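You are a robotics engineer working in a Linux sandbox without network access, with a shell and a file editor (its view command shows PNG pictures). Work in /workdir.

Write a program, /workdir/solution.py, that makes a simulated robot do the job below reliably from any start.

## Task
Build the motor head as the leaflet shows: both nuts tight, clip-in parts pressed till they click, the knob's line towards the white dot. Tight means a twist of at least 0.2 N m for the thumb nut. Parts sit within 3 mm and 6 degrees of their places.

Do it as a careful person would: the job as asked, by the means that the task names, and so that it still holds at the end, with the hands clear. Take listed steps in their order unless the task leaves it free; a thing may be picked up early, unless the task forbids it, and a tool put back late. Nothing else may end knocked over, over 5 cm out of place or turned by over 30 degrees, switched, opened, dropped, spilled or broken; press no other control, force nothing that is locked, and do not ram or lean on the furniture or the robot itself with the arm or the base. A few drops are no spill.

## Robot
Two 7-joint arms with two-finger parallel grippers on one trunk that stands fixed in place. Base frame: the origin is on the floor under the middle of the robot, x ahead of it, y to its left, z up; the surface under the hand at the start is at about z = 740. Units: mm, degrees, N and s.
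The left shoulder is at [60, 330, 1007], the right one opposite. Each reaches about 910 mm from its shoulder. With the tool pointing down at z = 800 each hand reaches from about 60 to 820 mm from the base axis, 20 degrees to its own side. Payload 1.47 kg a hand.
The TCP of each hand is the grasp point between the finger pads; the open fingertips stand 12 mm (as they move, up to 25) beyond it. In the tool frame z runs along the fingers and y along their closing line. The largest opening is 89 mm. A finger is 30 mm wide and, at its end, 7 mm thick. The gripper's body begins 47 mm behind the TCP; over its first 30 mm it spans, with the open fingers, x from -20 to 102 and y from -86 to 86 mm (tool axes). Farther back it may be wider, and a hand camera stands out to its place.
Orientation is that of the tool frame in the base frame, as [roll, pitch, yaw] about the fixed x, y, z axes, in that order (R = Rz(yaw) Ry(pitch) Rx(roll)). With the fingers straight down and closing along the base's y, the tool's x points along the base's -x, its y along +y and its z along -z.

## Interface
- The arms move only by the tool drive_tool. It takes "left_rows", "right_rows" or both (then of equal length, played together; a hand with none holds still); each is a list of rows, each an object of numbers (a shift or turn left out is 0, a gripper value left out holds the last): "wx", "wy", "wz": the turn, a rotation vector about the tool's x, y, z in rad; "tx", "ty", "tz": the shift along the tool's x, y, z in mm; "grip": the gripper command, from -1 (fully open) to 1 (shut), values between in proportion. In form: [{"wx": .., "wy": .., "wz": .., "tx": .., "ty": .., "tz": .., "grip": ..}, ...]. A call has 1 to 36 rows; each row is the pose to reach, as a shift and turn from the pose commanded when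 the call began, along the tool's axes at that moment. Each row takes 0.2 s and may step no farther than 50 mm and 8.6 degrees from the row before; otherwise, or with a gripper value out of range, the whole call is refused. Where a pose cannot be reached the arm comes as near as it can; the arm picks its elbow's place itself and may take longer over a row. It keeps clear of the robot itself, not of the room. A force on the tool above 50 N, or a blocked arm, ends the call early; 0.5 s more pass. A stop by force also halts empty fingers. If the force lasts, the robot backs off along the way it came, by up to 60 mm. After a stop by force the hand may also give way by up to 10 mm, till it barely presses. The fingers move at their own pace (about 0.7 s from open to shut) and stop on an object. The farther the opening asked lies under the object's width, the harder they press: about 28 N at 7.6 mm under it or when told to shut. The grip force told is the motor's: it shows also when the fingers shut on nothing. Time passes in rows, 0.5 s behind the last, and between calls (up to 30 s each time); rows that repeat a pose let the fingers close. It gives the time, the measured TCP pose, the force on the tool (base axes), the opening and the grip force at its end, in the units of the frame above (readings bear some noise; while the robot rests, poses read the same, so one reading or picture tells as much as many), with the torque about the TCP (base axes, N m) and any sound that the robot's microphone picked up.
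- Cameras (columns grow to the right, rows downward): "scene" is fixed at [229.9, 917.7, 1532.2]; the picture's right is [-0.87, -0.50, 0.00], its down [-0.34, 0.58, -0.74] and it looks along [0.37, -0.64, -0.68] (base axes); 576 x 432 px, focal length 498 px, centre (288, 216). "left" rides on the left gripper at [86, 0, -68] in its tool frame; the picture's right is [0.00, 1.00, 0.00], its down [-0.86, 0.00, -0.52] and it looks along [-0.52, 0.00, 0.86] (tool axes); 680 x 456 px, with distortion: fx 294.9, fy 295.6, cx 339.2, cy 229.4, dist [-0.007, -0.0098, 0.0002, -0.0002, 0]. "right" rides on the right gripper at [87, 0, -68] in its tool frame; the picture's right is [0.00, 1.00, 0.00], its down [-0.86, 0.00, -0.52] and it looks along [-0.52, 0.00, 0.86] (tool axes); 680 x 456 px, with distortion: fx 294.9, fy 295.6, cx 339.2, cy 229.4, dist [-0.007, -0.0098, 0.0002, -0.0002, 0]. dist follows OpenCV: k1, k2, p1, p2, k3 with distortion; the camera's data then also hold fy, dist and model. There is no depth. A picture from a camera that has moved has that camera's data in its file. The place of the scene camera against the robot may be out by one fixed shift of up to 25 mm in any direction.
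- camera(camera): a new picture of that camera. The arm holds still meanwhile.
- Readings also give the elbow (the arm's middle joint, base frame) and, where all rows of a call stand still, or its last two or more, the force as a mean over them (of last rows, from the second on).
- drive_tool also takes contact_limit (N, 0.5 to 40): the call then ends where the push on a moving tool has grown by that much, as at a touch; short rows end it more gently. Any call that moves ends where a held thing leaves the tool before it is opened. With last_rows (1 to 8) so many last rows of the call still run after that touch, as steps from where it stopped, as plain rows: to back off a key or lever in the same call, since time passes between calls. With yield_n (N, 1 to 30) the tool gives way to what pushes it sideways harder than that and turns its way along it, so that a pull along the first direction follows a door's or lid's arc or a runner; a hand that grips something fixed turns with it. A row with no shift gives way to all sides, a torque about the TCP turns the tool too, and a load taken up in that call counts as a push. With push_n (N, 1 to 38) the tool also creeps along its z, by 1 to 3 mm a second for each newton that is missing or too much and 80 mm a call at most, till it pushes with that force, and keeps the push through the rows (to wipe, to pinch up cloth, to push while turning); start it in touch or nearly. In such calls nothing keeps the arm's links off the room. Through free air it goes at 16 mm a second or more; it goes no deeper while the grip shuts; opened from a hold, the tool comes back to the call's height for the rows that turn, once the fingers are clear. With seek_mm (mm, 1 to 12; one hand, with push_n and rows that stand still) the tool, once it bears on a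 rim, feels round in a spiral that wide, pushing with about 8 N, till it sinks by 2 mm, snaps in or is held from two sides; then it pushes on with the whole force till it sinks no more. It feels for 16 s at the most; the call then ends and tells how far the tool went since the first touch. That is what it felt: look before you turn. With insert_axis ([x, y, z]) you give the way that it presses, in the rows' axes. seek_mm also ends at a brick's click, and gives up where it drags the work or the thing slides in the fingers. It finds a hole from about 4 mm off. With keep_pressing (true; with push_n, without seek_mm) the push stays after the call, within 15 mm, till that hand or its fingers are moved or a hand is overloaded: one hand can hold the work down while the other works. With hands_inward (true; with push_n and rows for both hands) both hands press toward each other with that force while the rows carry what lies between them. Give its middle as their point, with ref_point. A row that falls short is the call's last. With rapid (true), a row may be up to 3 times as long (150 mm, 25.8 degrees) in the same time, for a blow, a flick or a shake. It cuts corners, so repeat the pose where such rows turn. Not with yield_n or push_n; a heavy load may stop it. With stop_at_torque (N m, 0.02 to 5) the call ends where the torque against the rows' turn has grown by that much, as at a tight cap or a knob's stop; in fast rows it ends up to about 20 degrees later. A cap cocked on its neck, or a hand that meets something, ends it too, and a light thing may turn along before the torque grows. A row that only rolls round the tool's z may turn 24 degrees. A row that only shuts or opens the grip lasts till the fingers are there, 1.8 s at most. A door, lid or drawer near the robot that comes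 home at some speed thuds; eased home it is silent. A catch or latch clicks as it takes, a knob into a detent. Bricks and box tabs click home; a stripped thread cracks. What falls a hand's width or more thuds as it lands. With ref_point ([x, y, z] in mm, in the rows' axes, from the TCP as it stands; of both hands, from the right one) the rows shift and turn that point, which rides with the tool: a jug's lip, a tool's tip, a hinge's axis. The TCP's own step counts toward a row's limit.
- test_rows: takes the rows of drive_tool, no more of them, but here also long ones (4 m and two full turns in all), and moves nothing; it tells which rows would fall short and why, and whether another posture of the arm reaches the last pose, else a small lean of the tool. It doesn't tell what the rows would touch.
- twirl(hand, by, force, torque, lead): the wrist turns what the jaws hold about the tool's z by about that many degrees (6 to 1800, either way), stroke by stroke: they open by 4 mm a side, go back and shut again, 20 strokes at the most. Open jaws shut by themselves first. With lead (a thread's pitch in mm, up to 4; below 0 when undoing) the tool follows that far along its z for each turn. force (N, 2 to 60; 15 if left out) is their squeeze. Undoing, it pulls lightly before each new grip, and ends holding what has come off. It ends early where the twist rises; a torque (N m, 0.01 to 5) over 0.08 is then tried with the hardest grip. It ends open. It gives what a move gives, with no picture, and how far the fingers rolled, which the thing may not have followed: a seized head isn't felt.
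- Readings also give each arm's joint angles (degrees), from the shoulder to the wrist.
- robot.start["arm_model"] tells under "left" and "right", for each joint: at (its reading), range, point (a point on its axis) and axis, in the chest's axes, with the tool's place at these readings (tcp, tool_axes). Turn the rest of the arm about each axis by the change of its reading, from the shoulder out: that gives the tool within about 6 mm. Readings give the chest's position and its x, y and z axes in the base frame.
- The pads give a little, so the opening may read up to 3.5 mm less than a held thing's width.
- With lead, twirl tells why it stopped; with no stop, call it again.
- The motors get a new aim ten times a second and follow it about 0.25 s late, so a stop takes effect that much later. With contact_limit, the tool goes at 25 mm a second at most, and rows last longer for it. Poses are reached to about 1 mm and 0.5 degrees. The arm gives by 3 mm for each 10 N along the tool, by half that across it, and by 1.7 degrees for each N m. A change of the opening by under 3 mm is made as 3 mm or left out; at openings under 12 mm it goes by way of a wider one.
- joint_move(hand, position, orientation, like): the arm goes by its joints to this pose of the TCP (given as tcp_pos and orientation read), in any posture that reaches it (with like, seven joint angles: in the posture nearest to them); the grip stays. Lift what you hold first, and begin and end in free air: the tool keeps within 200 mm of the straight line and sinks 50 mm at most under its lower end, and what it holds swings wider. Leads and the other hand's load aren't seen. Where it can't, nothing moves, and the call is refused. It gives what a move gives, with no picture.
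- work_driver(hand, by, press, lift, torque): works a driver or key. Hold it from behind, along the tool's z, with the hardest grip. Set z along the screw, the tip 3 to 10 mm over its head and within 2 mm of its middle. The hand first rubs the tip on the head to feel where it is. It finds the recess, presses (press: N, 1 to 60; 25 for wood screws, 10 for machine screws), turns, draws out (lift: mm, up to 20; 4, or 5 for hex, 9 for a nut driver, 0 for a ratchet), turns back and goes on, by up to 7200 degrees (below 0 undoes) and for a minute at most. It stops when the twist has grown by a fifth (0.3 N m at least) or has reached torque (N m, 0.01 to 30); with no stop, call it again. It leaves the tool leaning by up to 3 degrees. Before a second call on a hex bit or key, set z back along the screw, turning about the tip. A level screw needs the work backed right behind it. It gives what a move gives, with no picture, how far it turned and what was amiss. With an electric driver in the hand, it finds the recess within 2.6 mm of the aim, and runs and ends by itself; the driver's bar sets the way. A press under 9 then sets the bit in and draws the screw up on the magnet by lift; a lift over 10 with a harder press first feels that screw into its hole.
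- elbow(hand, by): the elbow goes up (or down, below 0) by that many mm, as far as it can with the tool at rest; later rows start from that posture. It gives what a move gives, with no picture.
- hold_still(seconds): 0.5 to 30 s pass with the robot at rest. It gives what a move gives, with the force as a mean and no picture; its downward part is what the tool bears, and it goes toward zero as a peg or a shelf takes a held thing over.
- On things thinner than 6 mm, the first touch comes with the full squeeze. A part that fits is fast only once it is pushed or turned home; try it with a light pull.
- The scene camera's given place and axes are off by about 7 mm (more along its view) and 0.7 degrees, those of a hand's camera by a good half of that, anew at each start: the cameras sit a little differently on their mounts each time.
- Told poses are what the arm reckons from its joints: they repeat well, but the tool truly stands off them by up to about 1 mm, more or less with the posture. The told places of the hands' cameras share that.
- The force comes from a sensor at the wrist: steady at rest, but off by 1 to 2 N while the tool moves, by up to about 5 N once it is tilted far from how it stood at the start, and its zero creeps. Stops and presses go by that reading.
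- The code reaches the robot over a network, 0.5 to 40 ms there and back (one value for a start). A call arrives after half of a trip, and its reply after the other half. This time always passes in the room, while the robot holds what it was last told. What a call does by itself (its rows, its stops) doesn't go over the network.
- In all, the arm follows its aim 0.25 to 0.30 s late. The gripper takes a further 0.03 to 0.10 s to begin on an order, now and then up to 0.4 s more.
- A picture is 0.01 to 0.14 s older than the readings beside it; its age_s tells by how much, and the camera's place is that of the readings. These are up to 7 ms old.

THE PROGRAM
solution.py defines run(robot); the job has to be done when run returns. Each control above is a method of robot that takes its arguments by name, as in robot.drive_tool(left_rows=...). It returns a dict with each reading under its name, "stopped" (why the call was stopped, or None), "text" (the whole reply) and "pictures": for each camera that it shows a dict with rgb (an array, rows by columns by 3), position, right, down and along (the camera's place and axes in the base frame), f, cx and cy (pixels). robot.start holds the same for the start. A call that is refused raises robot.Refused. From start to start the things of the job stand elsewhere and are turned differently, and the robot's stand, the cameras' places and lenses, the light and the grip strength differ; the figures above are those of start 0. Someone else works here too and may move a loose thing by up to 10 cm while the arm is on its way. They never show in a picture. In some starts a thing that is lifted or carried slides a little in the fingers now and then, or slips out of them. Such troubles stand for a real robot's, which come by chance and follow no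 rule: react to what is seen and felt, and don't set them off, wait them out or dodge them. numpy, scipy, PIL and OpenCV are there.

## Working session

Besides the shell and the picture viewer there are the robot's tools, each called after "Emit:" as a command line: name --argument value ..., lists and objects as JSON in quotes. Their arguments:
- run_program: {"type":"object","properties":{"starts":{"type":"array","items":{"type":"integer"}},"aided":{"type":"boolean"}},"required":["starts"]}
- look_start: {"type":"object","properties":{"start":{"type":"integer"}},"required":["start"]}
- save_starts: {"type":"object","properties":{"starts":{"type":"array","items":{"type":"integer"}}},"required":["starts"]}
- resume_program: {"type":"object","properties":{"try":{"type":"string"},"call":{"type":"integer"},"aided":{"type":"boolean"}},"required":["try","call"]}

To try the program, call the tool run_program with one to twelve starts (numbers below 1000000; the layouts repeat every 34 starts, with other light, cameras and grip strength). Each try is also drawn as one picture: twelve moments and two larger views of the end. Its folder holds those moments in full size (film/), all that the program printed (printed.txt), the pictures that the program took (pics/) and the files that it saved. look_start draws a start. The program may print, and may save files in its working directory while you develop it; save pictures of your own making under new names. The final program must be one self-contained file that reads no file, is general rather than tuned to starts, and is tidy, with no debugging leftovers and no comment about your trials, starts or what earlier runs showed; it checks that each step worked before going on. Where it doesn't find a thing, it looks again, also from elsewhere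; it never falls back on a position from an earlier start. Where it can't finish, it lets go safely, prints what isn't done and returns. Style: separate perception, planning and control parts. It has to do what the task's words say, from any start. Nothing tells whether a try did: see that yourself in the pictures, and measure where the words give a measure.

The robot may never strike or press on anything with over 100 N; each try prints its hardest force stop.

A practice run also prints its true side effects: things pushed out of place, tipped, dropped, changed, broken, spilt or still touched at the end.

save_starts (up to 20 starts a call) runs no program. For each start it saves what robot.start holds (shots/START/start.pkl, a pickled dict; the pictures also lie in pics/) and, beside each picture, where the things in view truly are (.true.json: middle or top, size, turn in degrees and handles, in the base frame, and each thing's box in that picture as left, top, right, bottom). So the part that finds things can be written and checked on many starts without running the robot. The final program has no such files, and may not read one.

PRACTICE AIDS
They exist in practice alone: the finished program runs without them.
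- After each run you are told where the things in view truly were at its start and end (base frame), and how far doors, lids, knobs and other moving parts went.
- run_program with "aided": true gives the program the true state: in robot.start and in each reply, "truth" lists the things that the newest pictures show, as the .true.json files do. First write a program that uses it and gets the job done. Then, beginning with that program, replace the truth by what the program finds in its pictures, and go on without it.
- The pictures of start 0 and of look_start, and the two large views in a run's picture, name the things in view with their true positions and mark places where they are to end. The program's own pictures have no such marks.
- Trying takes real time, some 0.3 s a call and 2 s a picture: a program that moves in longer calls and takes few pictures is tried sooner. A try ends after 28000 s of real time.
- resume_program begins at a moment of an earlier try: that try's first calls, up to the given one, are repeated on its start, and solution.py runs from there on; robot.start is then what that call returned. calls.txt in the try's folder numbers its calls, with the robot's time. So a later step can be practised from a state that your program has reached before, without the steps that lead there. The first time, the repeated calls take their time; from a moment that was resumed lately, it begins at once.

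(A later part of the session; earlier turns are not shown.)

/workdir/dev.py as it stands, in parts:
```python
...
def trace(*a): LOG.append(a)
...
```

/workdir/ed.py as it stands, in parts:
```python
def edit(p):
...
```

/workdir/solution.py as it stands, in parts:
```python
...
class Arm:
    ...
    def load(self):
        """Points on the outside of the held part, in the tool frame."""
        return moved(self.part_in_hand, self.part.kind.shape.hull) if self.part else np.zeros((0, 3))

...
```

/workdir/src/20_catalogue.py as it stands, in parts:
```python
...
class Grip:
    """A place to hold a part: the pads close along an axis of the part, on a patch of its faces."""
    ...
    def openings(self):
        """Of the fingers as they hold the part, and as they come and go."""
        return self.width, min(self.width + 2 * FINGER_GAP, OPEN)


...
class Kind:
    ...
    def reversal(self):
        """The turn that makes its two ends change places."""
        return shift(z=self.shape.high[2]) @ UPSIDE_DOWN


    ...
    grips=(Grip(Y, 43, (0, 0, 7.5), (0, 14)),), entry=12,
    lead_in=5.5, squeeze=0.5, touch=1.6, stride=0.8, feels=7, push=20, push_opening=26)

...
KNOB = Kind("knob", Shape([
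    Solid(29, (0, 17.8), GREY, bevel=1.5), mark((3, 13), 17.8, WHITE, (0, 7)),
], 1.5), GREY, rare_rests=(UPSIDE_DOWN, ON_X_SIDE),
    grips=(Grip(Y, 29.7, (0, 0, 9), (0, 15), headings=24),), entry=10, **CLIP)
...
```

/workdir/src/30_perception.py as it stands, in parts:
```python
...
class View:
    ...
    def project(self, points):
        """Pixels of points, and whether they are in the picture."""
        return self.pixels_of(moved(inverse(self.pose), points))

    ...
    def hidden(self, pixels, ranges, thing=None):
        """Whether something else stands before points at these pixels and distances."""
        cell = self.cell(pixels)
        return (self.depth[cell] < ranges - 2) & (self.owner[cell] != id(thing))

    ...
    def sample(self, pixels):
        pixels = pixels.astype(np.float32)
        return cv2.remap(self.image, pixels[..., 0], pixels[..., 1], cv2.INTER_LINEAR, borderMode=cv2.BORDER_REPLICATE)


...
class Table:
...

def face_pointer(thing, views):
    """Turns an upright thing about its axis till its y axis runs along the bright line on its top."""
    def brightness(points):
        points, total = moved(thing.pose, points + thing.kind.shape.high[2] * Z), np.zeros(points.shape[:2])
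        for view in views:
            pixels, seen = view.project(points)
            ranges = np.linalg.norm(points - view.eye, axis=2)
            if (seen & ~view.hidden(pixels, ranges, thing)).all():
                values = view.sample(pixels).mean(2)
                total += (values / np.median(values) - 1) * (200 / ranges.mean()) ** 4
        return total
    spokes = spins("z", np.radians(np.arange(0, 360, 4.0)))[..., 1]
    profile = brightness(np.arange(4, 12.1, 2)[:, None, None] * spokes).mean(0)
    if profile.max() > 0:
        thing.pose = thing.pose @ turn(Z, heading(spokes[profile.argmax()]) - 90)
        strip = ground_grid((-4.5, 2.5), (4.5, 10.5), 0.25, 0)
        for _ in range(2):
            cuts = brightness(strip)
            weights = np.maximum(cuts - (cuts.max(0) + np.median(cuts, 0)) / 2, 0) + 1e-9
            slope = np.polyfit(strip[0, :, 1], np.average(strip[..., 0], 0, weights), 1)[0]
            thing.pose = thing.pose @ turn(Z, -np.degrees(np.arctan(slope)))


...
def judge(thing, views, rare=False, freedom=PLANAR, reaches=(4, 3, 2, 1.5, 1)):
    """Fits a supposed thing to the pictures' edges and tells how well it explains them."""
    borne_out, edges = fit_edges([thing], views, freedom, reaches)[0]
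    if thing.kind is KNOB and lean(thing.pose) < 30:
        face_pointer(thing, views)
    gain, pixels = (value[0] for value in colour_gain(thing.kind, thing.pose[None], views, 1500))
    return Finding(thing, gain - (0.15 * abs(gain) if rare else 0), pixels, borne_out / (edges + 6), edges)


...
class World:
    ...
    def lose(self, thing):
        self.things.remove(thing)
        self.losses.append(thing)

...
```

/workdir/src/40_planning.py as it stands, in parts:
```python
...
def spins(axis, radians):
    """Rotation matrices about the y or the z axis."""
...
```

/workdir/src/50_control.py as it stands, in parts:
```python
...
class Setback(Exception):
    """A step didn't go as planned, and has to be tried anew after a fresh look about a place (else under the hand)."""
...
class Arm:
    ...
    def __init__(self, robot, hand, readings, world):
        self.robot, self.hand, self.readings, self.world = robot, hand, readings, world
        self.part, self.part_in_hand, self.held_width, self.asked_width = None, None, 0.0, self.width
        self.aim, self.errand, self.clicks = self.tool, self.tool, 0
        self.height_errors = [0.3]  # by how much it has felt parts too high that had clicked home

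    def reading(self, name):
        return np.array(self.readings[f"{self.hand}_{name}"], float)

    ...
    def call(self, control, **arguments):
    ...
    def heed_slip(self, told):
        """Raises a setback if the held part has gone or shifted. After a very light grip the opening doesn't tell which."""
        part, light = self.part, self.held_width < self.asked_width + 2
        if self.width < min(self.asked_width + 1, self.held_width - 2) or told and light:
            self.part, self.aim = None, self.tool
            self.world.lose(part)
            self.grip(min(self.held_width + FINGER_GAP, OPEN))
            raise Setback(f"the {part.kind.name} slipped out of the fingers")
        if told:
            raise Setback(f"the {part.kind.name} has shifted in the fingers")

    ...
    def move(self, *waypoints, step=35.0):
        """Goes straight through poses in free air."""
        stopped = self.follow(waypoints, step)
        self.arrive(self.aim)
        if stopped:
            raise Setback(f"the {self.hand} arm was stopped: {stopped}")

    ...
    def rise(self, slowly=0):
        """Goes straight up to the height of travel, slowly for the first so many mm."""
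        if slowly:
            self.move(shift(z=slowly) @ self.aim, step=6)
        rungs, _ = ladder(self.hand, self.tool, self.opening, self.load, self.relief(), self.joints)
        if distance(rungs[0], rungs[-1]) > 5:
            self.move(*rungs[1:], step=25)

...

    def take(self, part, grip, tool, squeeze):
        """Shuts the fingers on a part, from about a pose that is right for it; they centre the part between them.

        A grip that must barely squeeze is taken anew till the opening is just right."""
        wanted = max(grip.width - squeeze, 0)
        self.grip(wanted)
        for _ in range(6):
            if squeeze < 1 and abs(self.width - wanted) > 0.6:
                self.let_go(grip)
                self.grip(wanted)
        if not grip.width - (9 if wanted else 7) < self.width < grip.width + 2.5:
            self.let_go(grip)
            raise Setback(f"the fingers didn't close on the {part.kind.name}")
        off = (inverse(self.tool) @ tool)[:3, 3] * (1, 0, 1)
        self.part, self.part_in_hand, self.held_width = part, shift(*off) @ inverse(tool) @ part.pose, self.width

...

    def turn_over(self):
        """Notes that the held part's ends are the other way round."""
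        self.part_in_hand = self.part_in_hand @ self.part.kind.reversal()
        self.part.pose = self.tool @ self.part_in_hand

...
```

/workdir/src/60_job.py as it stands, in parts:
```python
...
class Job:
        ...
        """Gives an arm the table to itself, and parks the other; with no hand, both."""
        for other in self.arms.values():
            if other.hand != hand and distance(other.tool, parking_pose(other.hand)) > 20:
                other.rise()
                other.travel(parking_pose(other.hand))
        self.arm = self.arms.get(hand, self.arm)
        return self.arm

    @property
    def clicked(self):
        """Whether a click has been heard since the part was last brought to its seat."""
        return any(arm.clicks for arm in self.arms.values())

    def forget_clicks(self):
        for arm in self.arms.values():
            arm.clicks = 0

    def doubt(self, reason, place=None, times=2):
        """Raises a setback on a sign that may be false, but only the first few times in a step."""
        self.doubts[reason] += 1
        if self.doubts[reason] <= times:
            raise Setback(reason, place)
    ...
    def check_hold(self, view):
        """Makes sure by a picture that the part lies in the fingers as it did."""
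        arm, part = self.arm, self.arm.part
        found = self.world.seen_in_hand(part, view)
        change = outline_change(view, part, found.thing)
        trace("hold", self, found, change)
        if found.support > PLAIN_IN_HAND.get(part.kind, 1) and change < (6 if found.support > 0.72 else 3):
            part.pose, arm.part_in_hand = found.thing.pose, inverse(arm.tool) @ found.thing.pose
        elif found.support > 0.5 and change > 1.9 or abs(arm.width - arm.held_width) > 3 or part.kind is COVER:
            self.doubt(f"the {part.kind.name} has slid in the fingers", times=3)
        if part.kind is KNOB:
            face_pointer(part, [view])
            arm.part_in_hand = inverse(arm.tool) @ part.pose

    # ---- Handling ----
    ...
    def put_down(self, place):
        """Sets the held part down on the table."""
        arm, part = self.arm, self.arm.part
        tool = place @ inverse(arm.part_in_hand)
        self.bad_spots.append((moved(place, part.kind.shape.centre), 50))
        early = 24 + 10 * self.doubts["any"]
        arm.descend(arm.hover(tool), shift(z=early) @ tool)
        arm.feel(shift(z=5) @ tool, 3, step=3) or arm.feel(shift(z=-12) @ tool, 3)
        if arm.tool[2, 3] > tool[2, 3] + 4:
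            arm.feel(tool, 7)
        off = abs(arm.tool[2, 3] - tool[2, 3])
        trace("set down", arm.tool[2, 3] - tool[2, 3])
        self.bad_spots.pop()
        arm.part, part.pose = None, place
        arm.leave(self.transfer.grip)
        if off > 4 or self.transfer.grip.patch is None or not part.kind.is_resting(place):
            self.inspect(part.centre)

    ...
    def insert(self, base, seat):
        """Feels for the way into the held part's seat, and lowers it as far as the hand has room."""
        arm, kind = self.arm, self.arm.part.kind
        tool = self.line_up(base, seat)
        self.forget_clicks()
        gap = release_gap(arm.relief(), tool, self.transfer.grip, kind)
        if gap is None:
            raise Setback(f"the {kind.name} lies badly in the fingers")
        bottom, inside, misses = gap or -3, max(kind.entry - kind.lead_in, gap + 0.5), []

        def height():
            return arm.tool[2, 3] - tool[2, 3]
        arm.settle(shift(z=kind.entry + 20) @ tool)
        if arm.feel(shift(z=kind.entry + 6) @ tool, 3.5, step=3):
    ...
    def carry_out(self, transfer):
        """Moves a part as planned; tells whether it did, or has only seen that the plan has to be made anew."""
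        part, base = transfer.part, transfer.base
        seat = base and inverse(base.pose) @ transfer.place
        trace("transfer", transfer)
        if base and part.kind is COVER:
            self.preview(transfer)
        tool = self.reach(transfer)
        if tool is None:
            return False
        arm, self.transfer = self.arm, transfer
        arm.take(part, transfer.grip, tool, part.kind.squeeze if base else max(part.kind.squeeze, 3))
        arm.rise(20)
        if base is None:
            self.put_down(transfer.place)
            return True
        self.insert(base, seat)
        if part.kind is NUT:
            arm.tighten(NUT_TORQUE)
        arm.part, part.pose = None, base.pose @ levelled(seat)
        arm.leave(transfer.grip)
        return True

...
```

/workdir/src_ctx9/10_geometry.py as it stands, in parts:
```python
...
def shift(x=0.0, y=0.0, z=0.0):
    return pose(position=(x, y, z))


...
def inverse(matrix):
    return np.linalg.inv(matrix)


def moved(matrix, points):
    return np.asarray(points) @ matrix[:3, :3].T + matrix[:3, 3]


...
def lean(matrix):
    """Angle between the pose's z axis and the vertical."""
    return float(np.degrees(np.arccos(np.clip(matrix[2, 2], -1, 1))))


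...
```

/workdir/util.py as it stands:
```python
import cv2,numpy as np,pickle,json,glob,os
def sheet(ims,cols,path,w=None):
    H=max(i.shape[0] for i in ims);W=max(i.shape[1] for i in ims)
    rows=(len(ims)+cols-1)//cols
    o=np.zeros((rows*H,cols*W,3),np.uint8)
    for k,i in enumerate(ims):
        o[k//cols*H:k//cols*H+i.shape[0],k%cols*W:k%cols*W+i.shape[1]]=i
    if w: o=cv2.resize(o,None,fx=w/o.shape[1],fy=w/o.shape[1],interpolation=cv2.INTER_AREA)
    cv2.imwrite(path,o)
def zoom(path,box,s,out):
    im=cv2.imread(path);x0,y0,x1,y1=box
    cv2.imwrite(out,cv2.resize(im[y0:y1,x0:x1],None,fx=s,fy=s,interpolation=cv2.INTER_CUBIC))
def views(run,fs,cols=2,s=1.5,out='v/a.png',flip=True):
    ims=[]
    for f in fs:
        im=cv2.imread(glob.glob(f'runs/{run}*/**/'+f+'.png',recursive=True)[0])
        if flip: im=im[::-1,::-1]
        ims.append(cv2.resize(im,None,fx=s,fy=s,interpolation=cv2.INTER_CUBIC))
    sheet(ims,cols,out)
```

```bash
cd /workdir && cat t_rest.py; cat ed.py; grep -h SETBACK runs/03[45]*/log.txt | sed 's/ call.*//' | sort | uniq -c | sort -rn; sed -n 95,295p src/10_geometry.py
```

```text
from dev import *
W=load(36,False)
for n,(kind,bk,seat) in enumerate(STEPS):
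    b=W.of(bk)[0];p=[t for t in W.loose() if t.kind is kind][0]
    if kind is not STEPS[n-1][0] and kind.name in sys.argv:
      spot=free_spots(W,p,relief_without(W,p),1)[0]
      for r in kind.rare_rests:
        p.pose=shift(*spot[:2])@turn(Z,40)@kind.resting(r);t=time.time();s=''
        for k in range(6):
            m=next_move(W,[p],b,seat)
            if m is None: s+=' FAIL';break
            if isinstance(m,Slide): s+=' NUDGE';break
            put=m.place@inverse(m.part.pose)@m.take
            s+=' %s%s(%d>%d w%d lean%d fall%.0f)'%(m.part.kind.name if m.part.kind is not kind else '',m.hand[0],180-lean(m.take)+.5,180-lean(put)+.5,m.grip.width,lean(m.place)+.5,740-lowest_point(put,m.grip.width,np.zeros((0,3))));m.part.pose=m.place
            if m.base is b: break
        print(kind.name,'lean %.0f'%lean(r),s,'%.0fs'%(time.time()-t),flush=True)
    p.pose=b.pose@seat;W.seats[p]=seat
def edit(p):
    import glob
    p=glob.glob('/workdir/src/%s*'%p)[0] if p[0].isdigit() else p
    def rep(a,b):
        s=open(p).read();assert s.count(a)==1,(a,s.count(a));open(p,'w').write(s.replace(a,b))
    def cut(a,b,new):
        s=open(p).read();assert s.count(a)==1,(a,s.count(a));i=s.index(a);j=s.index(b,i+1) if b else len(s);open(p,'w').write(s[:i]+new+s[j:])
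    return rep,cut
     13 SETBACK the motor isn't seated
     10 SETBACK the relay is upside down
      9 SETBACK the motor mount didn't go into its place
      5 SETBACK the relay slipped out of the fingers
      3 SETBACK the silencer slipped out of the fingers
      3 SETBACK the capacitor is upside down
      2 SETBACK the speed board slipped out of the fingers
      2 SETBACK the silencer has been moved
      2 SETBACK the fingers didn't close on the silencer
      2 SETBACK the capacitor isn't where it was
      2 SETBACK the air filter pad slipped out of the fingers
      1 SETBACK the thumb nut isn't where it was
      1 SETBACK the speed board isn't where it was
      1 SETBACK the pilot lens isn't where it was
      1 SETBACK the motor has been moved
      1 SETBACK the knob lies off its place
      1 SETBACK the hand met something on its way to the relay
      1 SETBACK the gasket slipped out of the fingers
      1 SETBACK the gasket isn't where it was
      1 SETBACK the exhaust filter slipped out of the fingers
      1 SETBACK the exhaust filter isn't seated
      1 SETBACK the cover slipped out of the fingers
      1 SETBACK the cover has slid in the fingers
      1 SETBACK the cover has shifted in the fingers
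      1 SETBACK the cord post didn't go into its place
      1 SETBACK the capacitor slipped out of the fingers
    """The pose a given share of the way from a to b."""
    spin = cv2.Rodrigues(rotation_vector(inverse(a) @ b) * share)[0]
    return pose(a[:3, :3] @ spin, a[:3, 3] + share * (b[:3, 3] - a[:3, 3]))


def twisted(matrix, twist, centre):
    """Poses after small shifts and turns (rad) about centres, all in the outer frame."""
    change = np.tile(np.eye(4), twist.shape[:-1] + (1, 1))
    spin = Rotation.from_rotvec(twist[..., 3:].reshape(-1, 3)).as_matrix().reshape(twist.shape[:-1] + (3, 3))
    change[..., :3, :3], change[..., :3, 3] = spin, centre + twist[..., :3] - dot(spin, centre[..., None, :])
    return change @ matrix


class Solid:
    """An upright box or cylinder, which may be hollow. One of no height is a mark on a face."""

    def __init__(self, size, z, colour, at=(0, 0), hole=None, bevel=0.0, edges=True):
        self.round = np.isscalar(size)
        self.half = np.append(np.broadcast_to(size, 2), z[1] - z[0]) / 2
        self.centre = np.array([at[0], at[1], (z[0] + z[1]) / 2], float)
        self.hole = None if hole is None else np.broadcast_to(hole, 2) / 2
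        self.colour, self.bevel, self.edges = colour, bevel, edges
        self.flat = z[1] == z[0]

    def _across(self, local, half):
        """Signed distance from an outline of this solid's kind, seen along z."""
        if self.round:
            return np.hypot(local[..., 0], local[..., 1]) - half[0]
        a, b = np.abs(local[..., 0]) - half[0], np.abs(local[..., 1]) - half[1]
        return np.hypot(np.maximum(a, 0), np.maximum(b, 0)) + np.minimum(np.maximum(a, b), 0)

    def clearance(self, points):
        local = points - self.centre
        side = self._across(local, self.half)
        if self.hole is not None:
            side = np.maximum(side, -self._across(local, self.hole))
        end = np.abs(local[..., 2]) - self.half[2]
        return np.hypot(np.maximum(side, 0), np.maximum(end, 0)) + np.minimum(np.maximum(side, end), 0)

    def _span(self, start, ray, half):
        """Where rays enter and leave the endless prism over an outline."""
        if self.round:
            a = ray[:, 0] ** 2 + ray[:, 1] ** 2 + 1e-12
            b = (start[..., 0] * ray[:, 0] + start[..., 1] * ray[:, 1]) / a
            square = b * b - (start[..., 0] ** 2 + start[..., 1] ** 2 - half[0] ** 2) / a
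            root = np.sqrt(np.maximum(square, 0))
            return -b - root, -b + root
        middle, reach = -start[..., :2] / ray[:, :2], half[:2] / np.abs(ray[:, :2])
        return (middle - reach).max(1), (middle + reach).min(1)

    def hit(self, start, ray):
        """How far rays go till they meet this solid (inf where they miss it)."""
        start = start - self.centre
        near, far = self._span(start, ray, self.half)
        middle, reach = -start[..., 2] / ray[:, 2], max(self.half[2], 0.02) / np.abs(ray[:, 2])
        near = np.maximum(np.maximum(near, middle - reach), 0)
        far = np.minimum(far, middle + reach)
        if self.hole is not None:
            into, out = self._span(start, ray, self.hole)
            near = np.where((into <= near) & (near < out), out, near)
        return np.where(near < far, near, np.inf)

    def _outline(self, half, spacing):
        """Points along an outline, with their outward normals."""
        if self.round:
            count = max(12, int(2 * np.pi * half[0] / spacing))
            angles = (np.arange(count) + 0.5) * 2 * np.pi / count
            normals = np.stack([np.cos(angles), np.sin(angles), 0 * angles], 1)
            return normals * half[0], normals
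        points, normals = [], []
        for normal, along, out, length in ((X, Y, half[0], half[1]), (Y, X, half[1], half[0])):
            for sign, step in itertools.product((1, -1), spread(length, spacing)):
                points.append(sign * out * normal + step * along)
                normals.append(sign * normal)
        return np.array(points), np.array(normals)

    def edge_samples(self, spacing):
        """Rows of (point on the edge's core, the normals of its two faces, rounding radius)."""
        rows = []

        def add(points, first, second, radius):
            points, first, second = np.broadcast_arrays(points + self.centre, first, second)
            rows.append(np.c_[points, first, second, np.full(len(points), radius)])

        core = self.half - self.bevel
        points, normals = self._outline(core, spacing)
        for up in (1,) if self.flat else (1, -1):
            add(points + up * core[2] * Z, up * Z, normals, self.bevel)
            if self.hole is not None:
                inner, outward = self._outline(self.hole, spacing)
                add(inner + up * self.half[2] * Z, up * Z, -outward, 0.0)
        if not self.round and self.half[2] > 2:
            heights = spread(core[2], spacing)[:, None] * Z
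            for a, b in itertools.product((1, -1), repeat=2):
                add(heights + core * (a, b, 0), a * X, b * Y, self.bevel)
        return np.vstack(rows)

    def surface_samples(self, spacing):
        """Points spread over the faces, and their normals."""
        points, normals = [], []
        outlines = [(self.half, 1)] + ([(self.hole, -1)] if self.hole is not None else [])
        for half, sign in [] if self.flat else outlines:
            ring, outward = self._outline(half, spacing)
            for height in spread(self.half[2], spacing):
                points.append(ring + height * Z)
                normals.append(sign * outward)
        face = np.array([(x, y, 0) for x in spread(self.half[0], spacing) for y in spread(self.half[1], spacing)])
        if self.hole is not None:
            face = np.vstack([face[self._across(face, self.hole) > 0.5],
                              self._outline((self.hole + self.half[:2]) / 2, 2 * spacing)[0]])
        face = face[self._across(face, self.half) < 0]
        for up in (1,) if self.flat else (1, -1):
            points.append(face + up * self.half[2] * Z)
            normals.append(np.tile(up * Z, (len(face), 1)))
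        return np.vstack(points) + self.centre, np.vstack(normals)

    def hull_points(self):
        """Corners of the solid's convex hull."""
        if self.round:
            angles = np.arange(24) * np.pi / 12
            ring = np.stack([np.cos(angles), np.sin(angles), 0 * angles], 1) * self.half[0]
        else:
            ring = np.array([(1, 1, 0), (1, -1, 0), (-1, -1, 0), (-1, 1, 0)]) * self.half
        return np.vstack([ring + self.half[2] * Z, ring - self.half[2] * Z]) + self.centre


def spread(half, spacing):
    """Evenly spread values between -half and half."""
    count = max(1, int(round(2 * half / spacing)))
    return (np.arange(count) + 0.5) * 2 * half / count - half


class Shape:
    """A rigid union of solids, with points sampled on its edges and faces."""

    def __init__(self, solids, spacing=3.0):
        self.solids = solids
        self.bulk = [s for s in solids if not s.flat]
        self.hull = np.vstack([s.hull_points() for s in solids])
        self.low, self.high = self.hull.min(0), self.hull.max(0)
        self.centre = (self.low + self.high) / 2
        self.radius = float(np.linalg.norm(self.hull - self.centre, axis=1).max())
        edges, faces = [], []
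        for index, solid in enumerate(solids):
            others = [s for s in self.bulk if s is not solid]
            if solid.edges:
                rows = solid.edge_samples(spacing)
                first, second = rows[:, 3:6], rows[:, 6:9]
                corner = rows[:, :3] + rows[:, 9:] * (first + second)
                bare = self._outside(others, corner + 0.3 * (first - second))
                if not solid.flat:
                    bare &= self._outside(others, corner + 0.3 * (second - first))
                edges.append(np.c_[rows, np.full(len(rows), index)][bare])
            points, normals = solid.surface_samples(spacing)
            marks = [s for s in solids[index + 1:] if s.flat]
            bare = self._outside(others, points + 0.2 * normals) & self._outside(marks, points, 0.05)
            faces.append(np.c_[points, normals, np.full(len(points), index)][bare])
        self.edges = np.vstack(edges) if edges else np.zeros((0, 11))
        faces = np.vstack(faces)
        self.points, self.normals, self.owner = faces[:, :3], faces[:, 3:6], faces[:, 6].astype(int)
        self.spacing = spacing

    @staticmethod
    def _outside(solids, points, margin=0.0):
        free = np.ones(len(points), bool)
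        for solid in solids:
            free &= solid.clearance(points) > margin
        return free

    def clearance(self, points):
        return np.min([solid.clearance(points) for solid in self.bulk], 0)

    def hit(self, start, ray):
        ray = np.where(np.abs(ray) < 1e-9, 1e-9, ray)
        return np.min([solid.hit(start, ray) for solid in self.bulk], 0)

    def contours(self, eye):
        """The edges that face an eye: points, tangents, probes just off the solid, solid indices, outline flags."""
        core, first, second = self.edges[:, :3], self.edges[:, 3:6], self.edges[:, 6:9]
        radius, owner = self.edges[:, 9:10], self.edges[:, 10].astype(int)
        sight, tangent, middle = unit(eye - core), np.cross(first, second), unit(first + second)
        mark = np.array([s.flat for s in self.solids])[owner]
        front, other = dot(first, sight) > 0, dot(second, sight) > 0
        outline = (front != other) & ~mark
        grazing = unit(np.cross(tangent, sight))
        grazing *= np.sign(dot(grazing, middle))[:, None]
        normal = np.where(outline[:, None], grazing, middle)
        keep = (front | (other & ~mark)) & (np.abs(dot(tangent, sight)) < 0.95)
        probe = core + radius * (first + second) + 0.3 * middle
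        parts = [[a[keep] for a in (core + radius * normal, tangent, probe, owner, outline)]]
        for index, solid in enumerate(self.solids):
            towards = (eye - solid.centre) * (1, 1, 0)
            span = np.linalg.norm(towards)
            if solid.round and solid.edges and solid.half[2] > 1.5 and span > 1.2 * solid.half[0]:
                heights = spread(solid.half[2] - solid.bevel, self.spacing)[:, None] * Z
                for sign in (1, -1):
                    side = turn(Z, sign * np.degrees(np.arccos(solid.half[0] / span)))[:3, :3] @ towards / span
                    line = solid.centre + heights + side * solid.half[0]
                    parts.append([line, np.tile(Z, (len(line), 1)), line + 0.3 * side,
                                  np.full(len(line), index), np.ones(len(line), bool)])
        return [np.concatenate(column) for column in zip(*parts)]
```

```bash
cd /workdir && cat > pv.py <<'E'
import sys,glob,cv2,json,re
from util import sheet
r=sorted(glob.glob('/workdir/runs/'+sys.argv[1]+'*'))[0]
C=[(int(l.split()[0]),float(l.split()[1])) for l in open(r+'/calls.txt') if 'camera' in l]
P=[p for p in sorted((int(re.match(r'\d+',f.split('/')[-1])[0]),f) for f in glob.glob(r+'/pics/*.png')) if p[0]]
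C=C[-len(P):]
a,b=int(sys.argv[2]),int(sys.argv[3]);s=float(sys.argv[4]) if sys.argv[4:] else 0
ims=[]
for (n,t),(_,f) in zip(C,P):
    if a<=n<=b:
        j=json.load(open(f[:-3]+'json'))
        if not s: print(n,f.split('/')[-1],t,j['position'],[round(x,2) for x in j['along']]);continue
        im=cv2.resize(cv2.imread(f),None,fx=s,fy=s,interpolation=cv2.INTER_AREA);cv2.putText(im,'%d %.0fs'%(n,t),(3,14),0,.5,(0,255,255));ims.append(im)
if s: sheet(ims,max(1,min(len(ims),int(1750/(680*s)))),'v/a.png')
E
./py pv.py 036_start90 400 640 0.36; diff <(sed '/^ *trace(/d' runs/035_start73/solution.py | sed '/dev tail/,$d') final_036.py
```

```text
1d0
< import os;os.environ['OMP_NUM_THREADS']='1';os.environ['OPENBLAS_NUM_THREADS']='1'
505c504
<     grips=(Grip(Y, 42, (0, 0, 7.5), (0, 14)),), entry=12,
---
>     grips=(Grip(Y, 43, (0, 0, 7.5), (0, 14)),), entry=12,
2370,2372c2369,2378
<         """Shuts the fingers on a part, from about a pose that is right for it; they centre the part between them."""
<         self.grip(max(grip.width - squeeze, 0))
<         if not grip.width - 7 < self.width < grip.width + 2.5:
---
>         """Shuts the fingers on a part, from about a pose that is right for it; they centre the part between them.
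> 
>         A grip that must barely squeeze is taken anew till the opening is just right."""
>         wanted = max(grip.width - squeeze, 0)
>         self.grip(wanted)
>         for _ in range(6):
>             if squeeze < 1 and abs(self.width - wanted) > 0.6:
>                 self.let_go(grip)
>                 self.grip(wanted)
>         if not grip.width - (9 if wanted else 7) < self.width < grip.width + 2.5:
2810c2816
<             except Setback as setback:
---
>             except (Setback, ValueError) as setback:
2815,2816c2821,2822
<                 if place is None:
<                     place = self.arm.tool[:3, 3] if setback.place is None else setback.place
---
>                 places = place, getattr(setback, "place", None), self.arm.tool[:3, 3]
>                 place = next(known for known in places if known is not None)
2841,2842d2846
< 
< 
```

View /workdir/v/a.png

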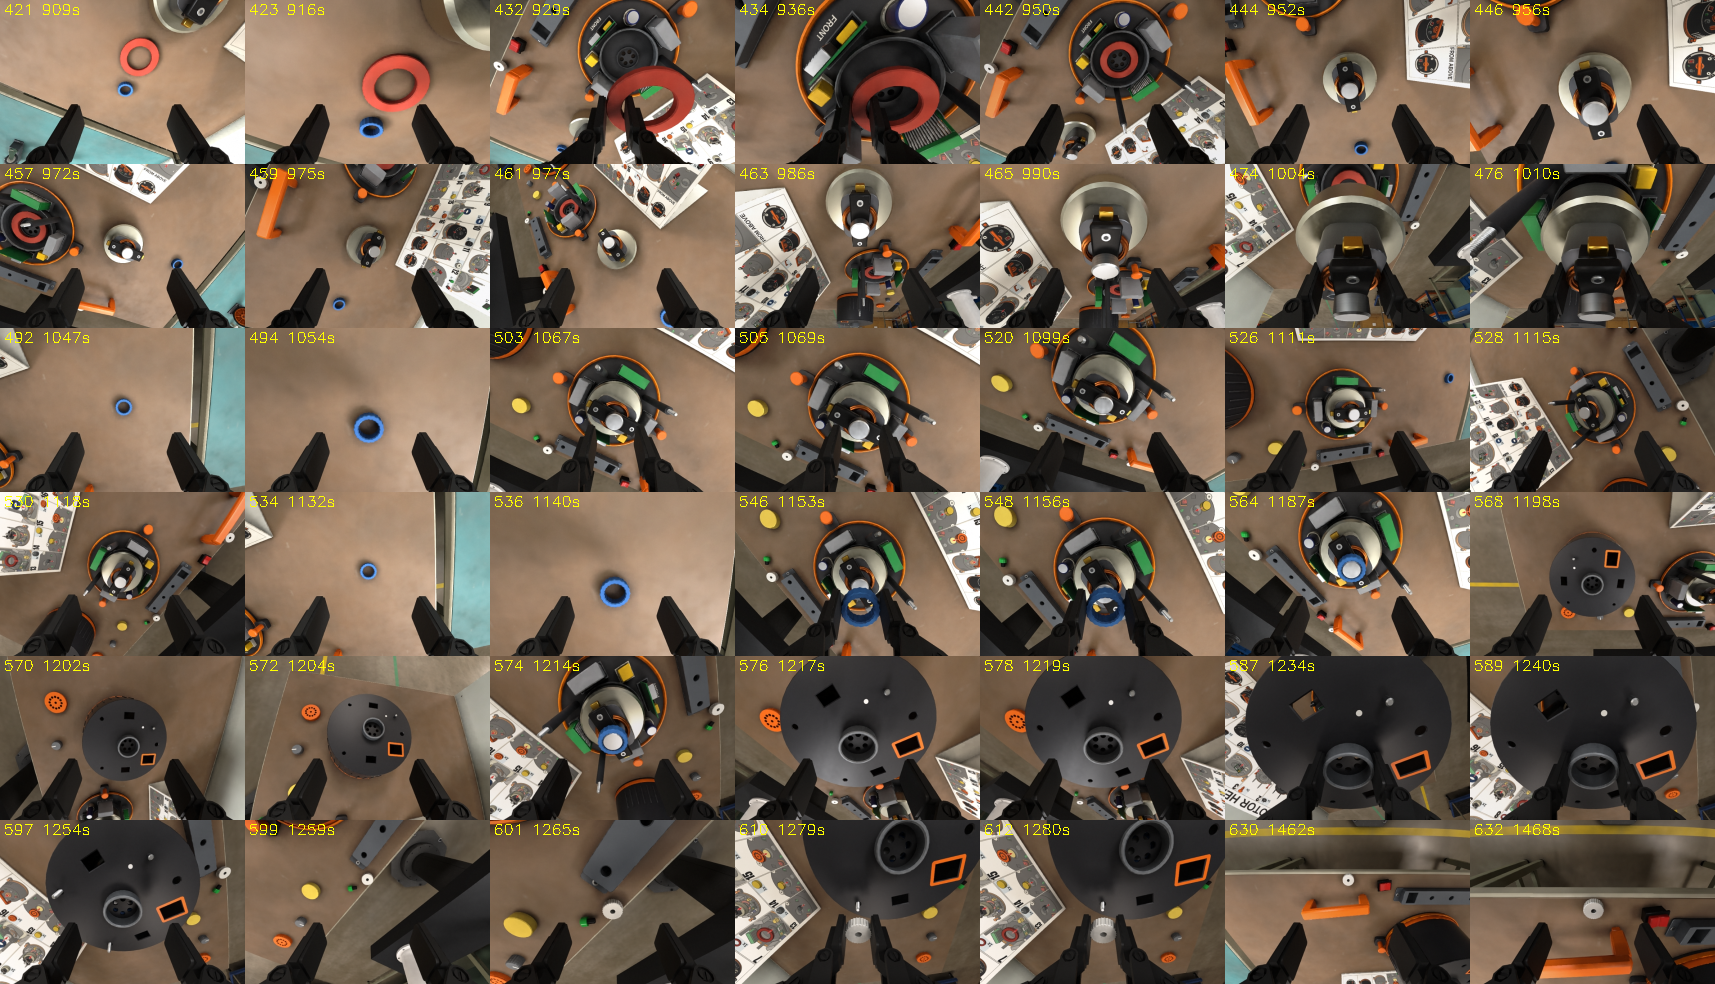

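```bash
cd /workdir && awk '$1>=490 && $1<=505 {printf "%s %s %s; ", $1,$2,substr($4,1,5)}' runs/036_start90/calls.txt; ./py pv.py 036_start90 490 505; cat > solution.py <<'E'
import numpy as np
from scipy.spatial.transform import Rotation
def run(robot):
    h=min(('left','right'),key=lambda h:robot.start[h+'_tcp_pos'][2])
    def drive(rows): return robot.drive_tool(**{h+'_rows':rows})
    def s(r): return 'w%.1f f%.1f%s'%(r[h+'_grip_width'],r[h+'_grip_force'],' LEFT' if 'left the tool' in r['text'] else '')
    def grip(w): return s(drive([{'grip':1-2*w/88.8}]*2))
    def up(d,n):
        u=Rotation.from_euler('xyz',robot.start[h+'_orientation'],degrees=True).as_matrix()[2]
        return s(drive([dict(zip(('tx','ty','tz'),map(float,u*d*min(k+1,n)/n))) for k in range(n+1)]))
    print(h,robot.start[h+'_tcp_pos'],s(robot.start))
    for w in (43,43,42.5,42.5,42.5,42.5,42,42,42,42,41.5,41.5,41.5,41,41,40,40,39):
        print(w,grip(w),'|',s(robot.hold_still(seconds=.5)),'|',up(3,1),'|',up(-3,1),'|',grip(53))
E
```

```text
490 1043.6 drive; 491 1047.2 joint; 492 1047.2 camer; 493 1053.6 drive; 494 1053.6 camer; 495 1055.0 drive; 496 1056.0 drive; 497 1058.3 drive; 498 1059.8 drive; 499 1060.9 drive; 500 1062.4 drive; 501 1064.9 drive; 502 1066.7 joint; 503 1066.7 camer; 504 1069.0 drive; 505 1069.0 camer; 492 542_right.png 1047.2 [793.2, -423.9, 1025.1] [-0.27, 0.04, -0.96]
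494 544_right.png 1053.6 [793.5, -423.9, 897.7] [-0.28, 0.04, -0.96]
503 553_right.png 1066.7 [671.5, 130.7, 1037.8] [-0.24, -0.15, -0.96]
505 555_right.png 1069.0 [673.1, 129.5, 1009.9] [-0.24, -0.14, -0.96]
```

Emit:
resume_program --try "036_start90" --call 498

```text
start 90: the program ran to its end; ended at 1152 s after 90 calls; force stops 1, the hardest at 50 N; side effects: none; picture: runs/039_start90/film.png
truly, at the start (base frame, mm): head deck middle [612.0, 94.0, 818.0], turned -90.0 degrees; motor gasket middle [705.0, -320.0, 745.0], turned -90.0 degrees; built motor middle [700.0, -175.0, 796.0], turned -82.0 degrees; motor mount middle [725.0, -413.0, 747.0], turned 172.0 degrees; exhaust filter middle [429.0, -352.0, 770.0], turned 107.0 degrees; head cover middle [674.0, 473.0, 814.0], turned 87.0 degrees; air filter pad middle [484.0, 319.0, 747.0], turned 52.0 degrees; silencer block middle [518.0, -338.0, 773.0], turned 83.0 degrees; silencer block middle [506.0, -122.0, 773.0], turned -178.0 degrees; cord post middle [589.0, -140.0, 749.0], turned 49.0 degrees; cord post middle [452.0, -54.0, 749.0], turned 57.0 degrees; speed board middle [810.0, -383.0, 748.0], turned 172.0 degrees; round capacitor middle [390.0, 76.0, 751.0], turned -177.0 degrees; square relay middle [595.0, -228.0, 751.0], turned 88.0 degrees; thumb nut middle [391.0, 201.0, 749.0], turned 175.0 degrees; thumb nut middle [385.0, -161.0, 749.0], turned -51.0 degrees
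truly, at the end (base frame, mm): head deck middle [612.0, 94.0, 818.0], turned -90.0 degrees; motor gasket middle [612.0, 95.0, 753.0], turned -76.0 degrees; built motor middle [612.0, 95.0, 814.0], turned -90.0 degrees; motor mount middle [726.0, -414.0, 747.0], turned 172.0 degrees; exhaust filter middle [697.0, 95.0, 779.0], turned 90.0 degrees; head cover middle [674.0, 473.0, 814.0], turned 87.0 degrees; air filter pad middle [484.0, 319.0, 747.0], turned 52.0 degrees; silencer block middle [612.0, 8.0, 781.0], turned -90.0 degrees; silencer block middle [612.0, 180.0, 781.0], turned -90.0 degrees; cord post middle [612.0, -50.0, 765.0], turned 165.0 degrees; cord post middle [612.0, 238.0, 765.0], turned 135.0 degrees; speed board middle [526.0, 94.0, 776.0], turned -90.0 degrees; round capacitor middle [549.0, 156.0, 772.0], turned 151.0 degrees; square relay middle [550.0, 32.0, 763.0], turned 180.0 degrees; thumb nut middle [391.0, 201.0, 749.0], turned 175.0 degrees; thumb nut middle [385.0, -161.0, 749.0], turned -51.0 degrees
right [728.2, -414.8, 767.5] w52.6 f0.0
43 w42.9 f0.0 | w42.9 f0.0 | w42.9 f0.1 | w42.9 f0.5 | w52.6 f0.1
43 w42.9 f0.1 | w42.9 f0.1 | w42.9 f0.0 | w42.9 f0.0 | w52.6 f0.1
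42.5 w42.9 f0.0 | w42.9 f0.1 | w42.9 f0.0 | w42.9 f0.0 | w52.6 f0.0
42.5 w42.9 f0.0 | w42.9 f0.0 | w42.9 f0.0 | w42.9 f0.1 | w52.6 f0.0
42.5 w42.9 f0.1 | w42.9 f0.1 | w42.9 f0.0 | w42.9 f0.2 | w52.6 f0.0
42.5 w42.9 f0.0 | w42.9 f0.1 | w42.9 f0.1 | w42.9 f0.1 | w52.6 f0.0
42 w42.5 f1.0 | w42.5 f1.5 | w42.5 f0.6 | w42.5 f1.4 | w53.0 f0.2
42 w42.5 f0.4 | w42.5 f0.5 | w42.5 f0.5 | w42.5 f0.3 | w53.0 f0.0
42 w42.5 f0.2 | w42.5 f0.5 | w42.5 f0.1 | w42.5 f0.3 | w53.4 f0.0
42 w42.5 f0.0 | w42.5 f0.1 | w42.5 f0.0 | w42.5 f0.0 | w53.4 f0.0
41.5 w42.5 f2.5 | w42.5 f1.9 | w42.5 f1.8 | w42.1 f1.8 | w53.0 f0.1
41.5 w42.1 f0.9 | w42.1 f2.0 | w42.1 f1.3 | w42.1 f2.1 | w52.6 f0.1
41.5 w42.5 f1.3 | w42.5 f1.8 | w42.5 f1.6 | w42.5 f1.5 | w53.0 f0.1
41 w40.2 f2.4 | w40.2 f2.6 | w40.2 f1.8 | w40.2 f2.4 | w53.0 f0.1
41 w42.1 f2.1 | w42.1 f2.1 | w42.1 f2.2 | w42.1 f1.7 | w52.6 f0.1
40 w40.6 f2.4 | w41.0 f2.5 | w40.6 f1.7 | w40.6 f1.9 | w53.4 f0.1
40 w40.6 f2.2 | w40.6 f2.2 | w40.6 f2.3 | w40.6 f2.3 | w53.0 f0.0
39 w40.6 f2.9 LEFT | w40.2 f2.3 | w40.2 f2.2 | w40.2 f2.4 | w52.6 f0.1
```

```bash
cd /workdir && cp final_036.py solution.py; ./py pv.py 036_start85 560 800 0.36
```

```text
(no output)
```

View /workdir/v/a.png

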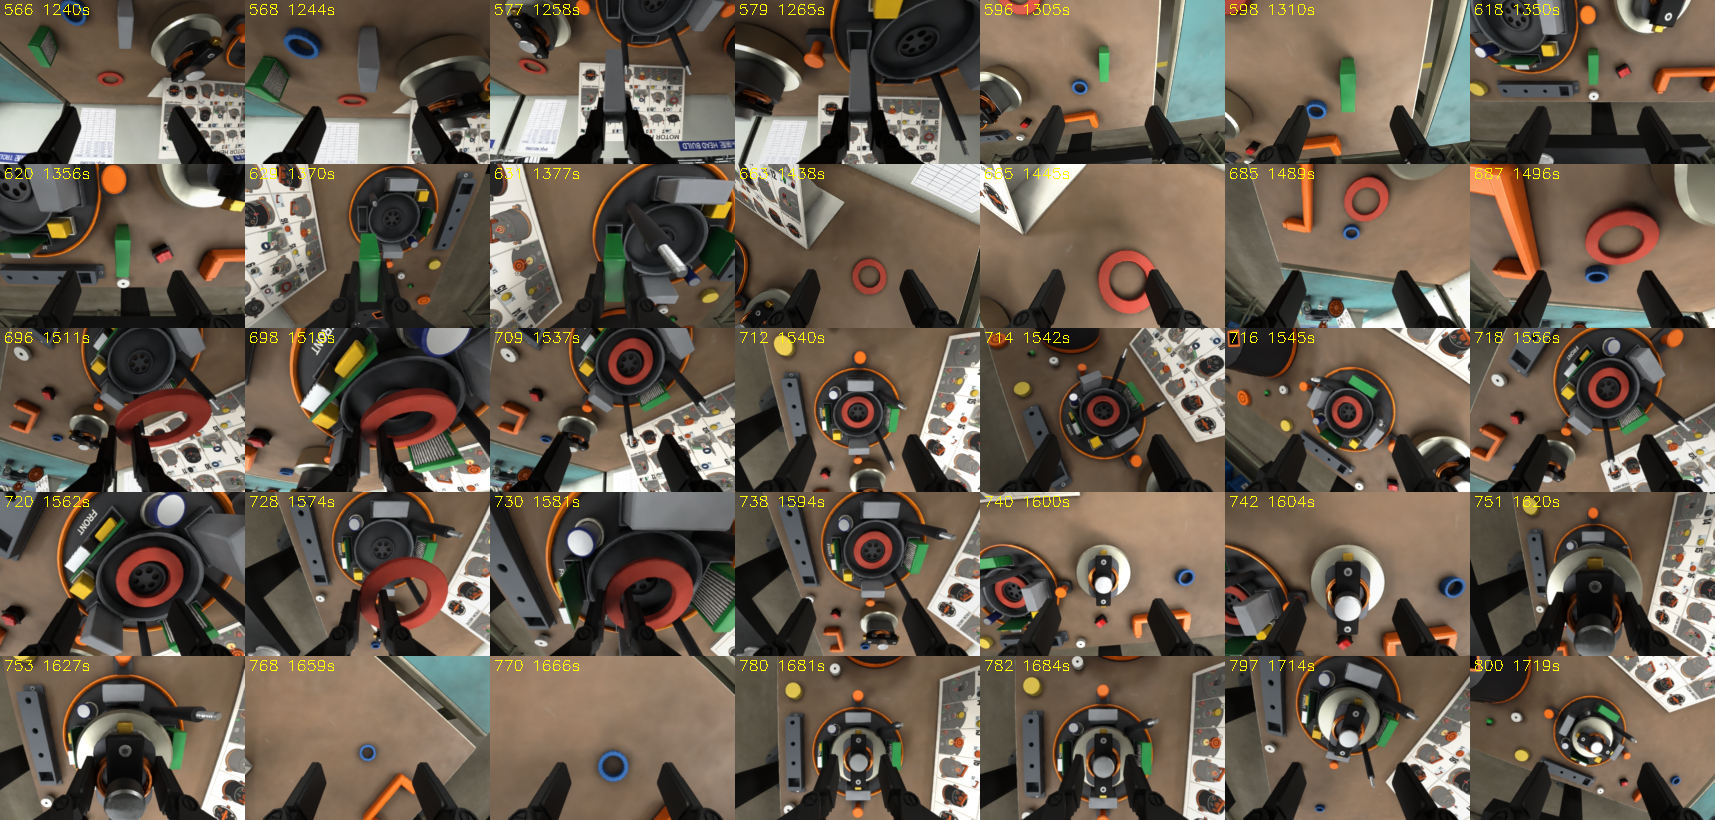

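```bash
cd /workdir && cp -r src src_ctx10 && ./py - <<'E'
from ed import edit
rep,cut=edit('50')
rep('''        self.part, self.part_in_hand, self.held_width, self.asked_width = None, None, 0.0, self.width
''','''        self.part, self.part_in_hand, self.hold = None, None, None  # the hold is the grip in which it has the part
        self.held_width, self.asked_width = 0.0, self.width
''')
rep('''    @property
    def load(self):''','''    @property
    def squeezing(self):
        return self.reading("grip_force") > 0.7

    @property
    def load(self):''')
cut('''        """Raises a setback if the held part has gone or shifted.''','''        if told:
''','''        """Raises a setback if the held part has gone or shifted."""
        part = self.part
        if self.width < min(self.asked_width + 1, self.held_width - 4) or told and not self.squeezing:
            self.aim = self.tool
            self.world.lose(part)
            self.let_go()
            raise Setback(f"the {part.kind.name} slipped out of the fingers")
''')
cut('''    def take(self, part, grip, tool, squeeze):''','''    def turn_over(self):''','''    def shut(self, opening):
        """Shuts the fingers. On a soft part they need a moment to come to rest."""
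        self.grip(opening)
        if opening:
            self.call("hold_still", seconds=0.5)

    def take(self, part, grip, tool, squeeze):
        """Shuts the fingers on a part, from about a pose that is right for it; they centre the part between them.

        A part that may barely be squeezed is taken anew till it is held but not squashed."""
        self.hold, wanted = grip, max(grip.width - squeeze, 0)
        self.shut(wanted)
        for _ in range(6 if squeeze < 1 else 0):
            squashed = self.width < grip.width - squeeze
            if self.squeezing and not squashed:
                break
            wanted += 0.3 if squashed else -0.3
            self.let_go()
            self.shut(wanted)
        if not (self.squeezing and grip.width - 7 < self.width < grip.width + 2.5):
            self.let_go()
            raise Setback(f"the fingers didn't close on the {part.kind.name}")
        off = (inverse(self.tool) @ tool)[:3, 3] * (1, 0, 1)
        self.part, self.part_in_hand, self.held_width = part, shift(*off) @ inverse(tool) @ part.pose, self.width

    def let_go(self):
        self.part = None
        self.grip(self.hold.openings[1])

    def leave(self):
        """Lets go of the part, and takes the hand up."""
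        self.let_go()
        if self.hold.way_out and lean(self.tool) < 165:
            self.move(self.aim @ shift(z=-self.hold.way_out), step=6)
        self.rise(25)

''')
rep,cut=edit('60')
rep("arm.leave(self.transfer.grip)","arm.leave()")
rep("arm.leave(transfer.grip)","arm.leave()")
rep("self.transfer.grip.patch is None","arm.hold.patch is None")
rep("tool, self.transfer.grip, kind)","tool, arm.hold, kind)")
rep('''            face_pointer(part, [view])
            arm.part_in_hand = inverse(arm.tool) @ part.pose
''','''            read_knob(part, [view])
            arm.part_in_hand = inverse(arm.tool) @ part.pose
            if lean(part.pose) > 90:
                raise Setback("the knob is upside down")
''')
rep,cut=edit('20')
rep("Grip(Y, 43, (0, 0, 7.5), (0, 14))","Grip(Y, 42.4, (0, 0, 7.5), (0, 14))")
rep("squeeze=0.5,","squeeze=0.8,")
rep,cut=edit('30')
cut('''def face_pointer(thing, views):''','''    spokes = spins(''','''def top_shades(thing, views, points):
    """How much brighter than most of them some points on a thing's top look; all 0 if no picture shows them."""
    points, total, weights = moved(thing.pose, points + thing.kind.shape.high[2] * Z), np.zeros(points.shape[:2]), 1e-9
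    for view in views:
        pixels, seen = view.project(points)
        ranges = np.linalg.norm(points - view.eye, axis=2)
        if (seen & ~view.hidden(pixels, ranges, thing)).all():
            values, weight = view.sample(pixels).mean(2), (200 / ranges.mean()) ** 4
            total, weights = total + weight * (values / np.median(values) - 1), weights + weight
    return total / weights


def read_knob(knob, views):
    """Sets a knob that lies on one of its faces by the other one: a dark hole shows that it is upside down."""
    if lean(knob.pose) > 90:
        knob.pose = knob.pose @ KNOB.reversal()
    rings = np.array([1, 7, 9, 11])[:, None, None] * spins("z", np.radians(np.arange(0, 360, 30.0)))[..., 1]
    middle = top_shades(knob, views, rings)[0].mean()
    trace("knob", middle)
    if middle < -0.25:
        knob.pose = knob.pose @ KNOB.reversal()
    else:
        face_pointer(knob, views)


def face_pointer(thing, views):
    """Turns an upright thing about its axis till its y axis runs along the bright line on its top."""
''')
rep("profile = brightness(np.arange","profile = top_shades(thing, views, np.arange")
rep("cuts = brightness(strip)","cuts = top_shades(thing, views, strip)")
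rep('''    if thing.kind is KNOB and lean(thing.pose) < 30:
        face_pointer(thing, views)''','''    if thing.kind is KNOB and abs(lean(thing.pose) - 90) > 60:
        read_knob(thing, views)''')
E
grep -n "face_pointer\|let_go\|\.leave(" src/*; cat dev.py | head -40
```

```text
src/30_perception.py:405:        face_pointer(knob, views)
src/30_perception.py:408:def face_pointer(thing, views):
src/50_control.py:90:            self.let_go()
src/50_control.py:253:            self.let_go()
src/50_control.py:256:            self.let_go()
src/50_control.py:261:    def let_go(self):
src/50_control.py:267:        self.let_go()
src/60_job.py:172:        arm.leave()
src/60_job.py:254:        arm.leave()
"""dev: loads src modules + helpers"""
import os;os.environ['OMP_NUM_THREADS']='1';os.environ['OPENBLAS_NUM_THREADS']='1'
import glob,pickle,time,sys
LOG=[]
def trace(*a): LOG.append(a)
for _f in sorted(glob.glob('/workdir/src/*.py')): exec(compile(open(_f).read(),_f,'exec'))
from util import sheet
cv2.setNumThreads(1)
np.set_printoptions(precision=2,suppress=True,linewidth=170)
NAMES={'head deck':DECK,'motor gasket':GASKET,'built motor':MOTOR,'motor mount':MOUNT,'exhaust filter':FILTER,'head cover':COVER,'air filter pad':PAD,'silencer block':SILENCER,'cord post':POST,'speed board':BOARD,'round capacitor':CAPACITOR,'square relay':RELAY,'thumb nut':NUT,'red rocker':ROCKER,'pilot lens':LAMP,'speed knob':KNOB}
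def survey(start,W=None):
    mounts=(W or World()).cameras;V=[]
    for f in sorted(glob.glob(f'/workdir/runs/01[234]_start{start}/s??.pkl')):
        p=pickle.load(open(f,'rb'));V.append(View(p,mounts[p['hand']],Thing(hand_kind(round(p['width'])),pose(p['tool'][1],p['tool'][0]))))
    return V,mounts,p['truth']
def overlay(v,things,s=1.5,hand=False):
    im=cv2.resize(v.image.astype(np.uint8)[...,::-1],None,fx=s,fy=s,interpolation=cv2.INTER_CUBIC)
    for t in list(things)+([v.hand] if hand else []):
        f=find_edges(v,t,1)
        if f is None: continue
        for p in (v.project(f[0])[0]+.5)*s-.5: cv2.circle(im,(int(p[0]*8),int(p[1]*8)),5,(255,255,0),-1,cv2.LINE_AA,3)
    return im
def crop(v,t,size=300,things=None):
    uv=v.project(moved(t.pose,t.kind.shape.hull))[0];lo,hi=uv.min(0),uv.max(0);c=(lo+hi)/2;h=min((hi-lo).max()*.62+4,340)
    M=np.array([[2*h/size,0,c[0]-h],[0,2*h/size,c[1]-h]],'f');im=cv2.warpAffine(v.image.astype(np.uint8),M,(size,size),flags=cv2.INTER_CUBIC|cv2.WARP_INVERSE_MAP)[...,::-1].copy()
    for tt in things or [t]:
        f=find_edges(v,tt,1)
        if f is not None:
            for p in (v.project(f[0])[0]-c+h)*size/2/h: cv2.circle(im,(int(p[0]*8),int(p[1]*8)),6,(255,255,0),-1,cv2.LINE_AA,3)
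    return im
KINDS={k.name:k for k in list(globals().values()) if isinstance(k,Kind)}
def load(st,views=True):
    W=World();c,t,th=pickle.load(open(f'/workdir/worlds/{st}.pkl','rb'))
    for h in c: W.cameras[h].offset,W.cameras[h].pivot=c[h]
    W.table=Table(*t);W.things=[Thing(KINDS[n],p) for n,p in th]
    if not views: return W
    V,_,truth=survey(st,W);return W,V,truth
def best_views(V,p,n=3,thing=None):
    c=[v for v in V if v.project(np.array(p,float))[1] and v.owner[v.cell(v.project(np.array(p,float))[0])]!=id(v.hand)]
    return sorted(c,key=lambda v:np.linalg.norm(v.eye-p))[:n]
```

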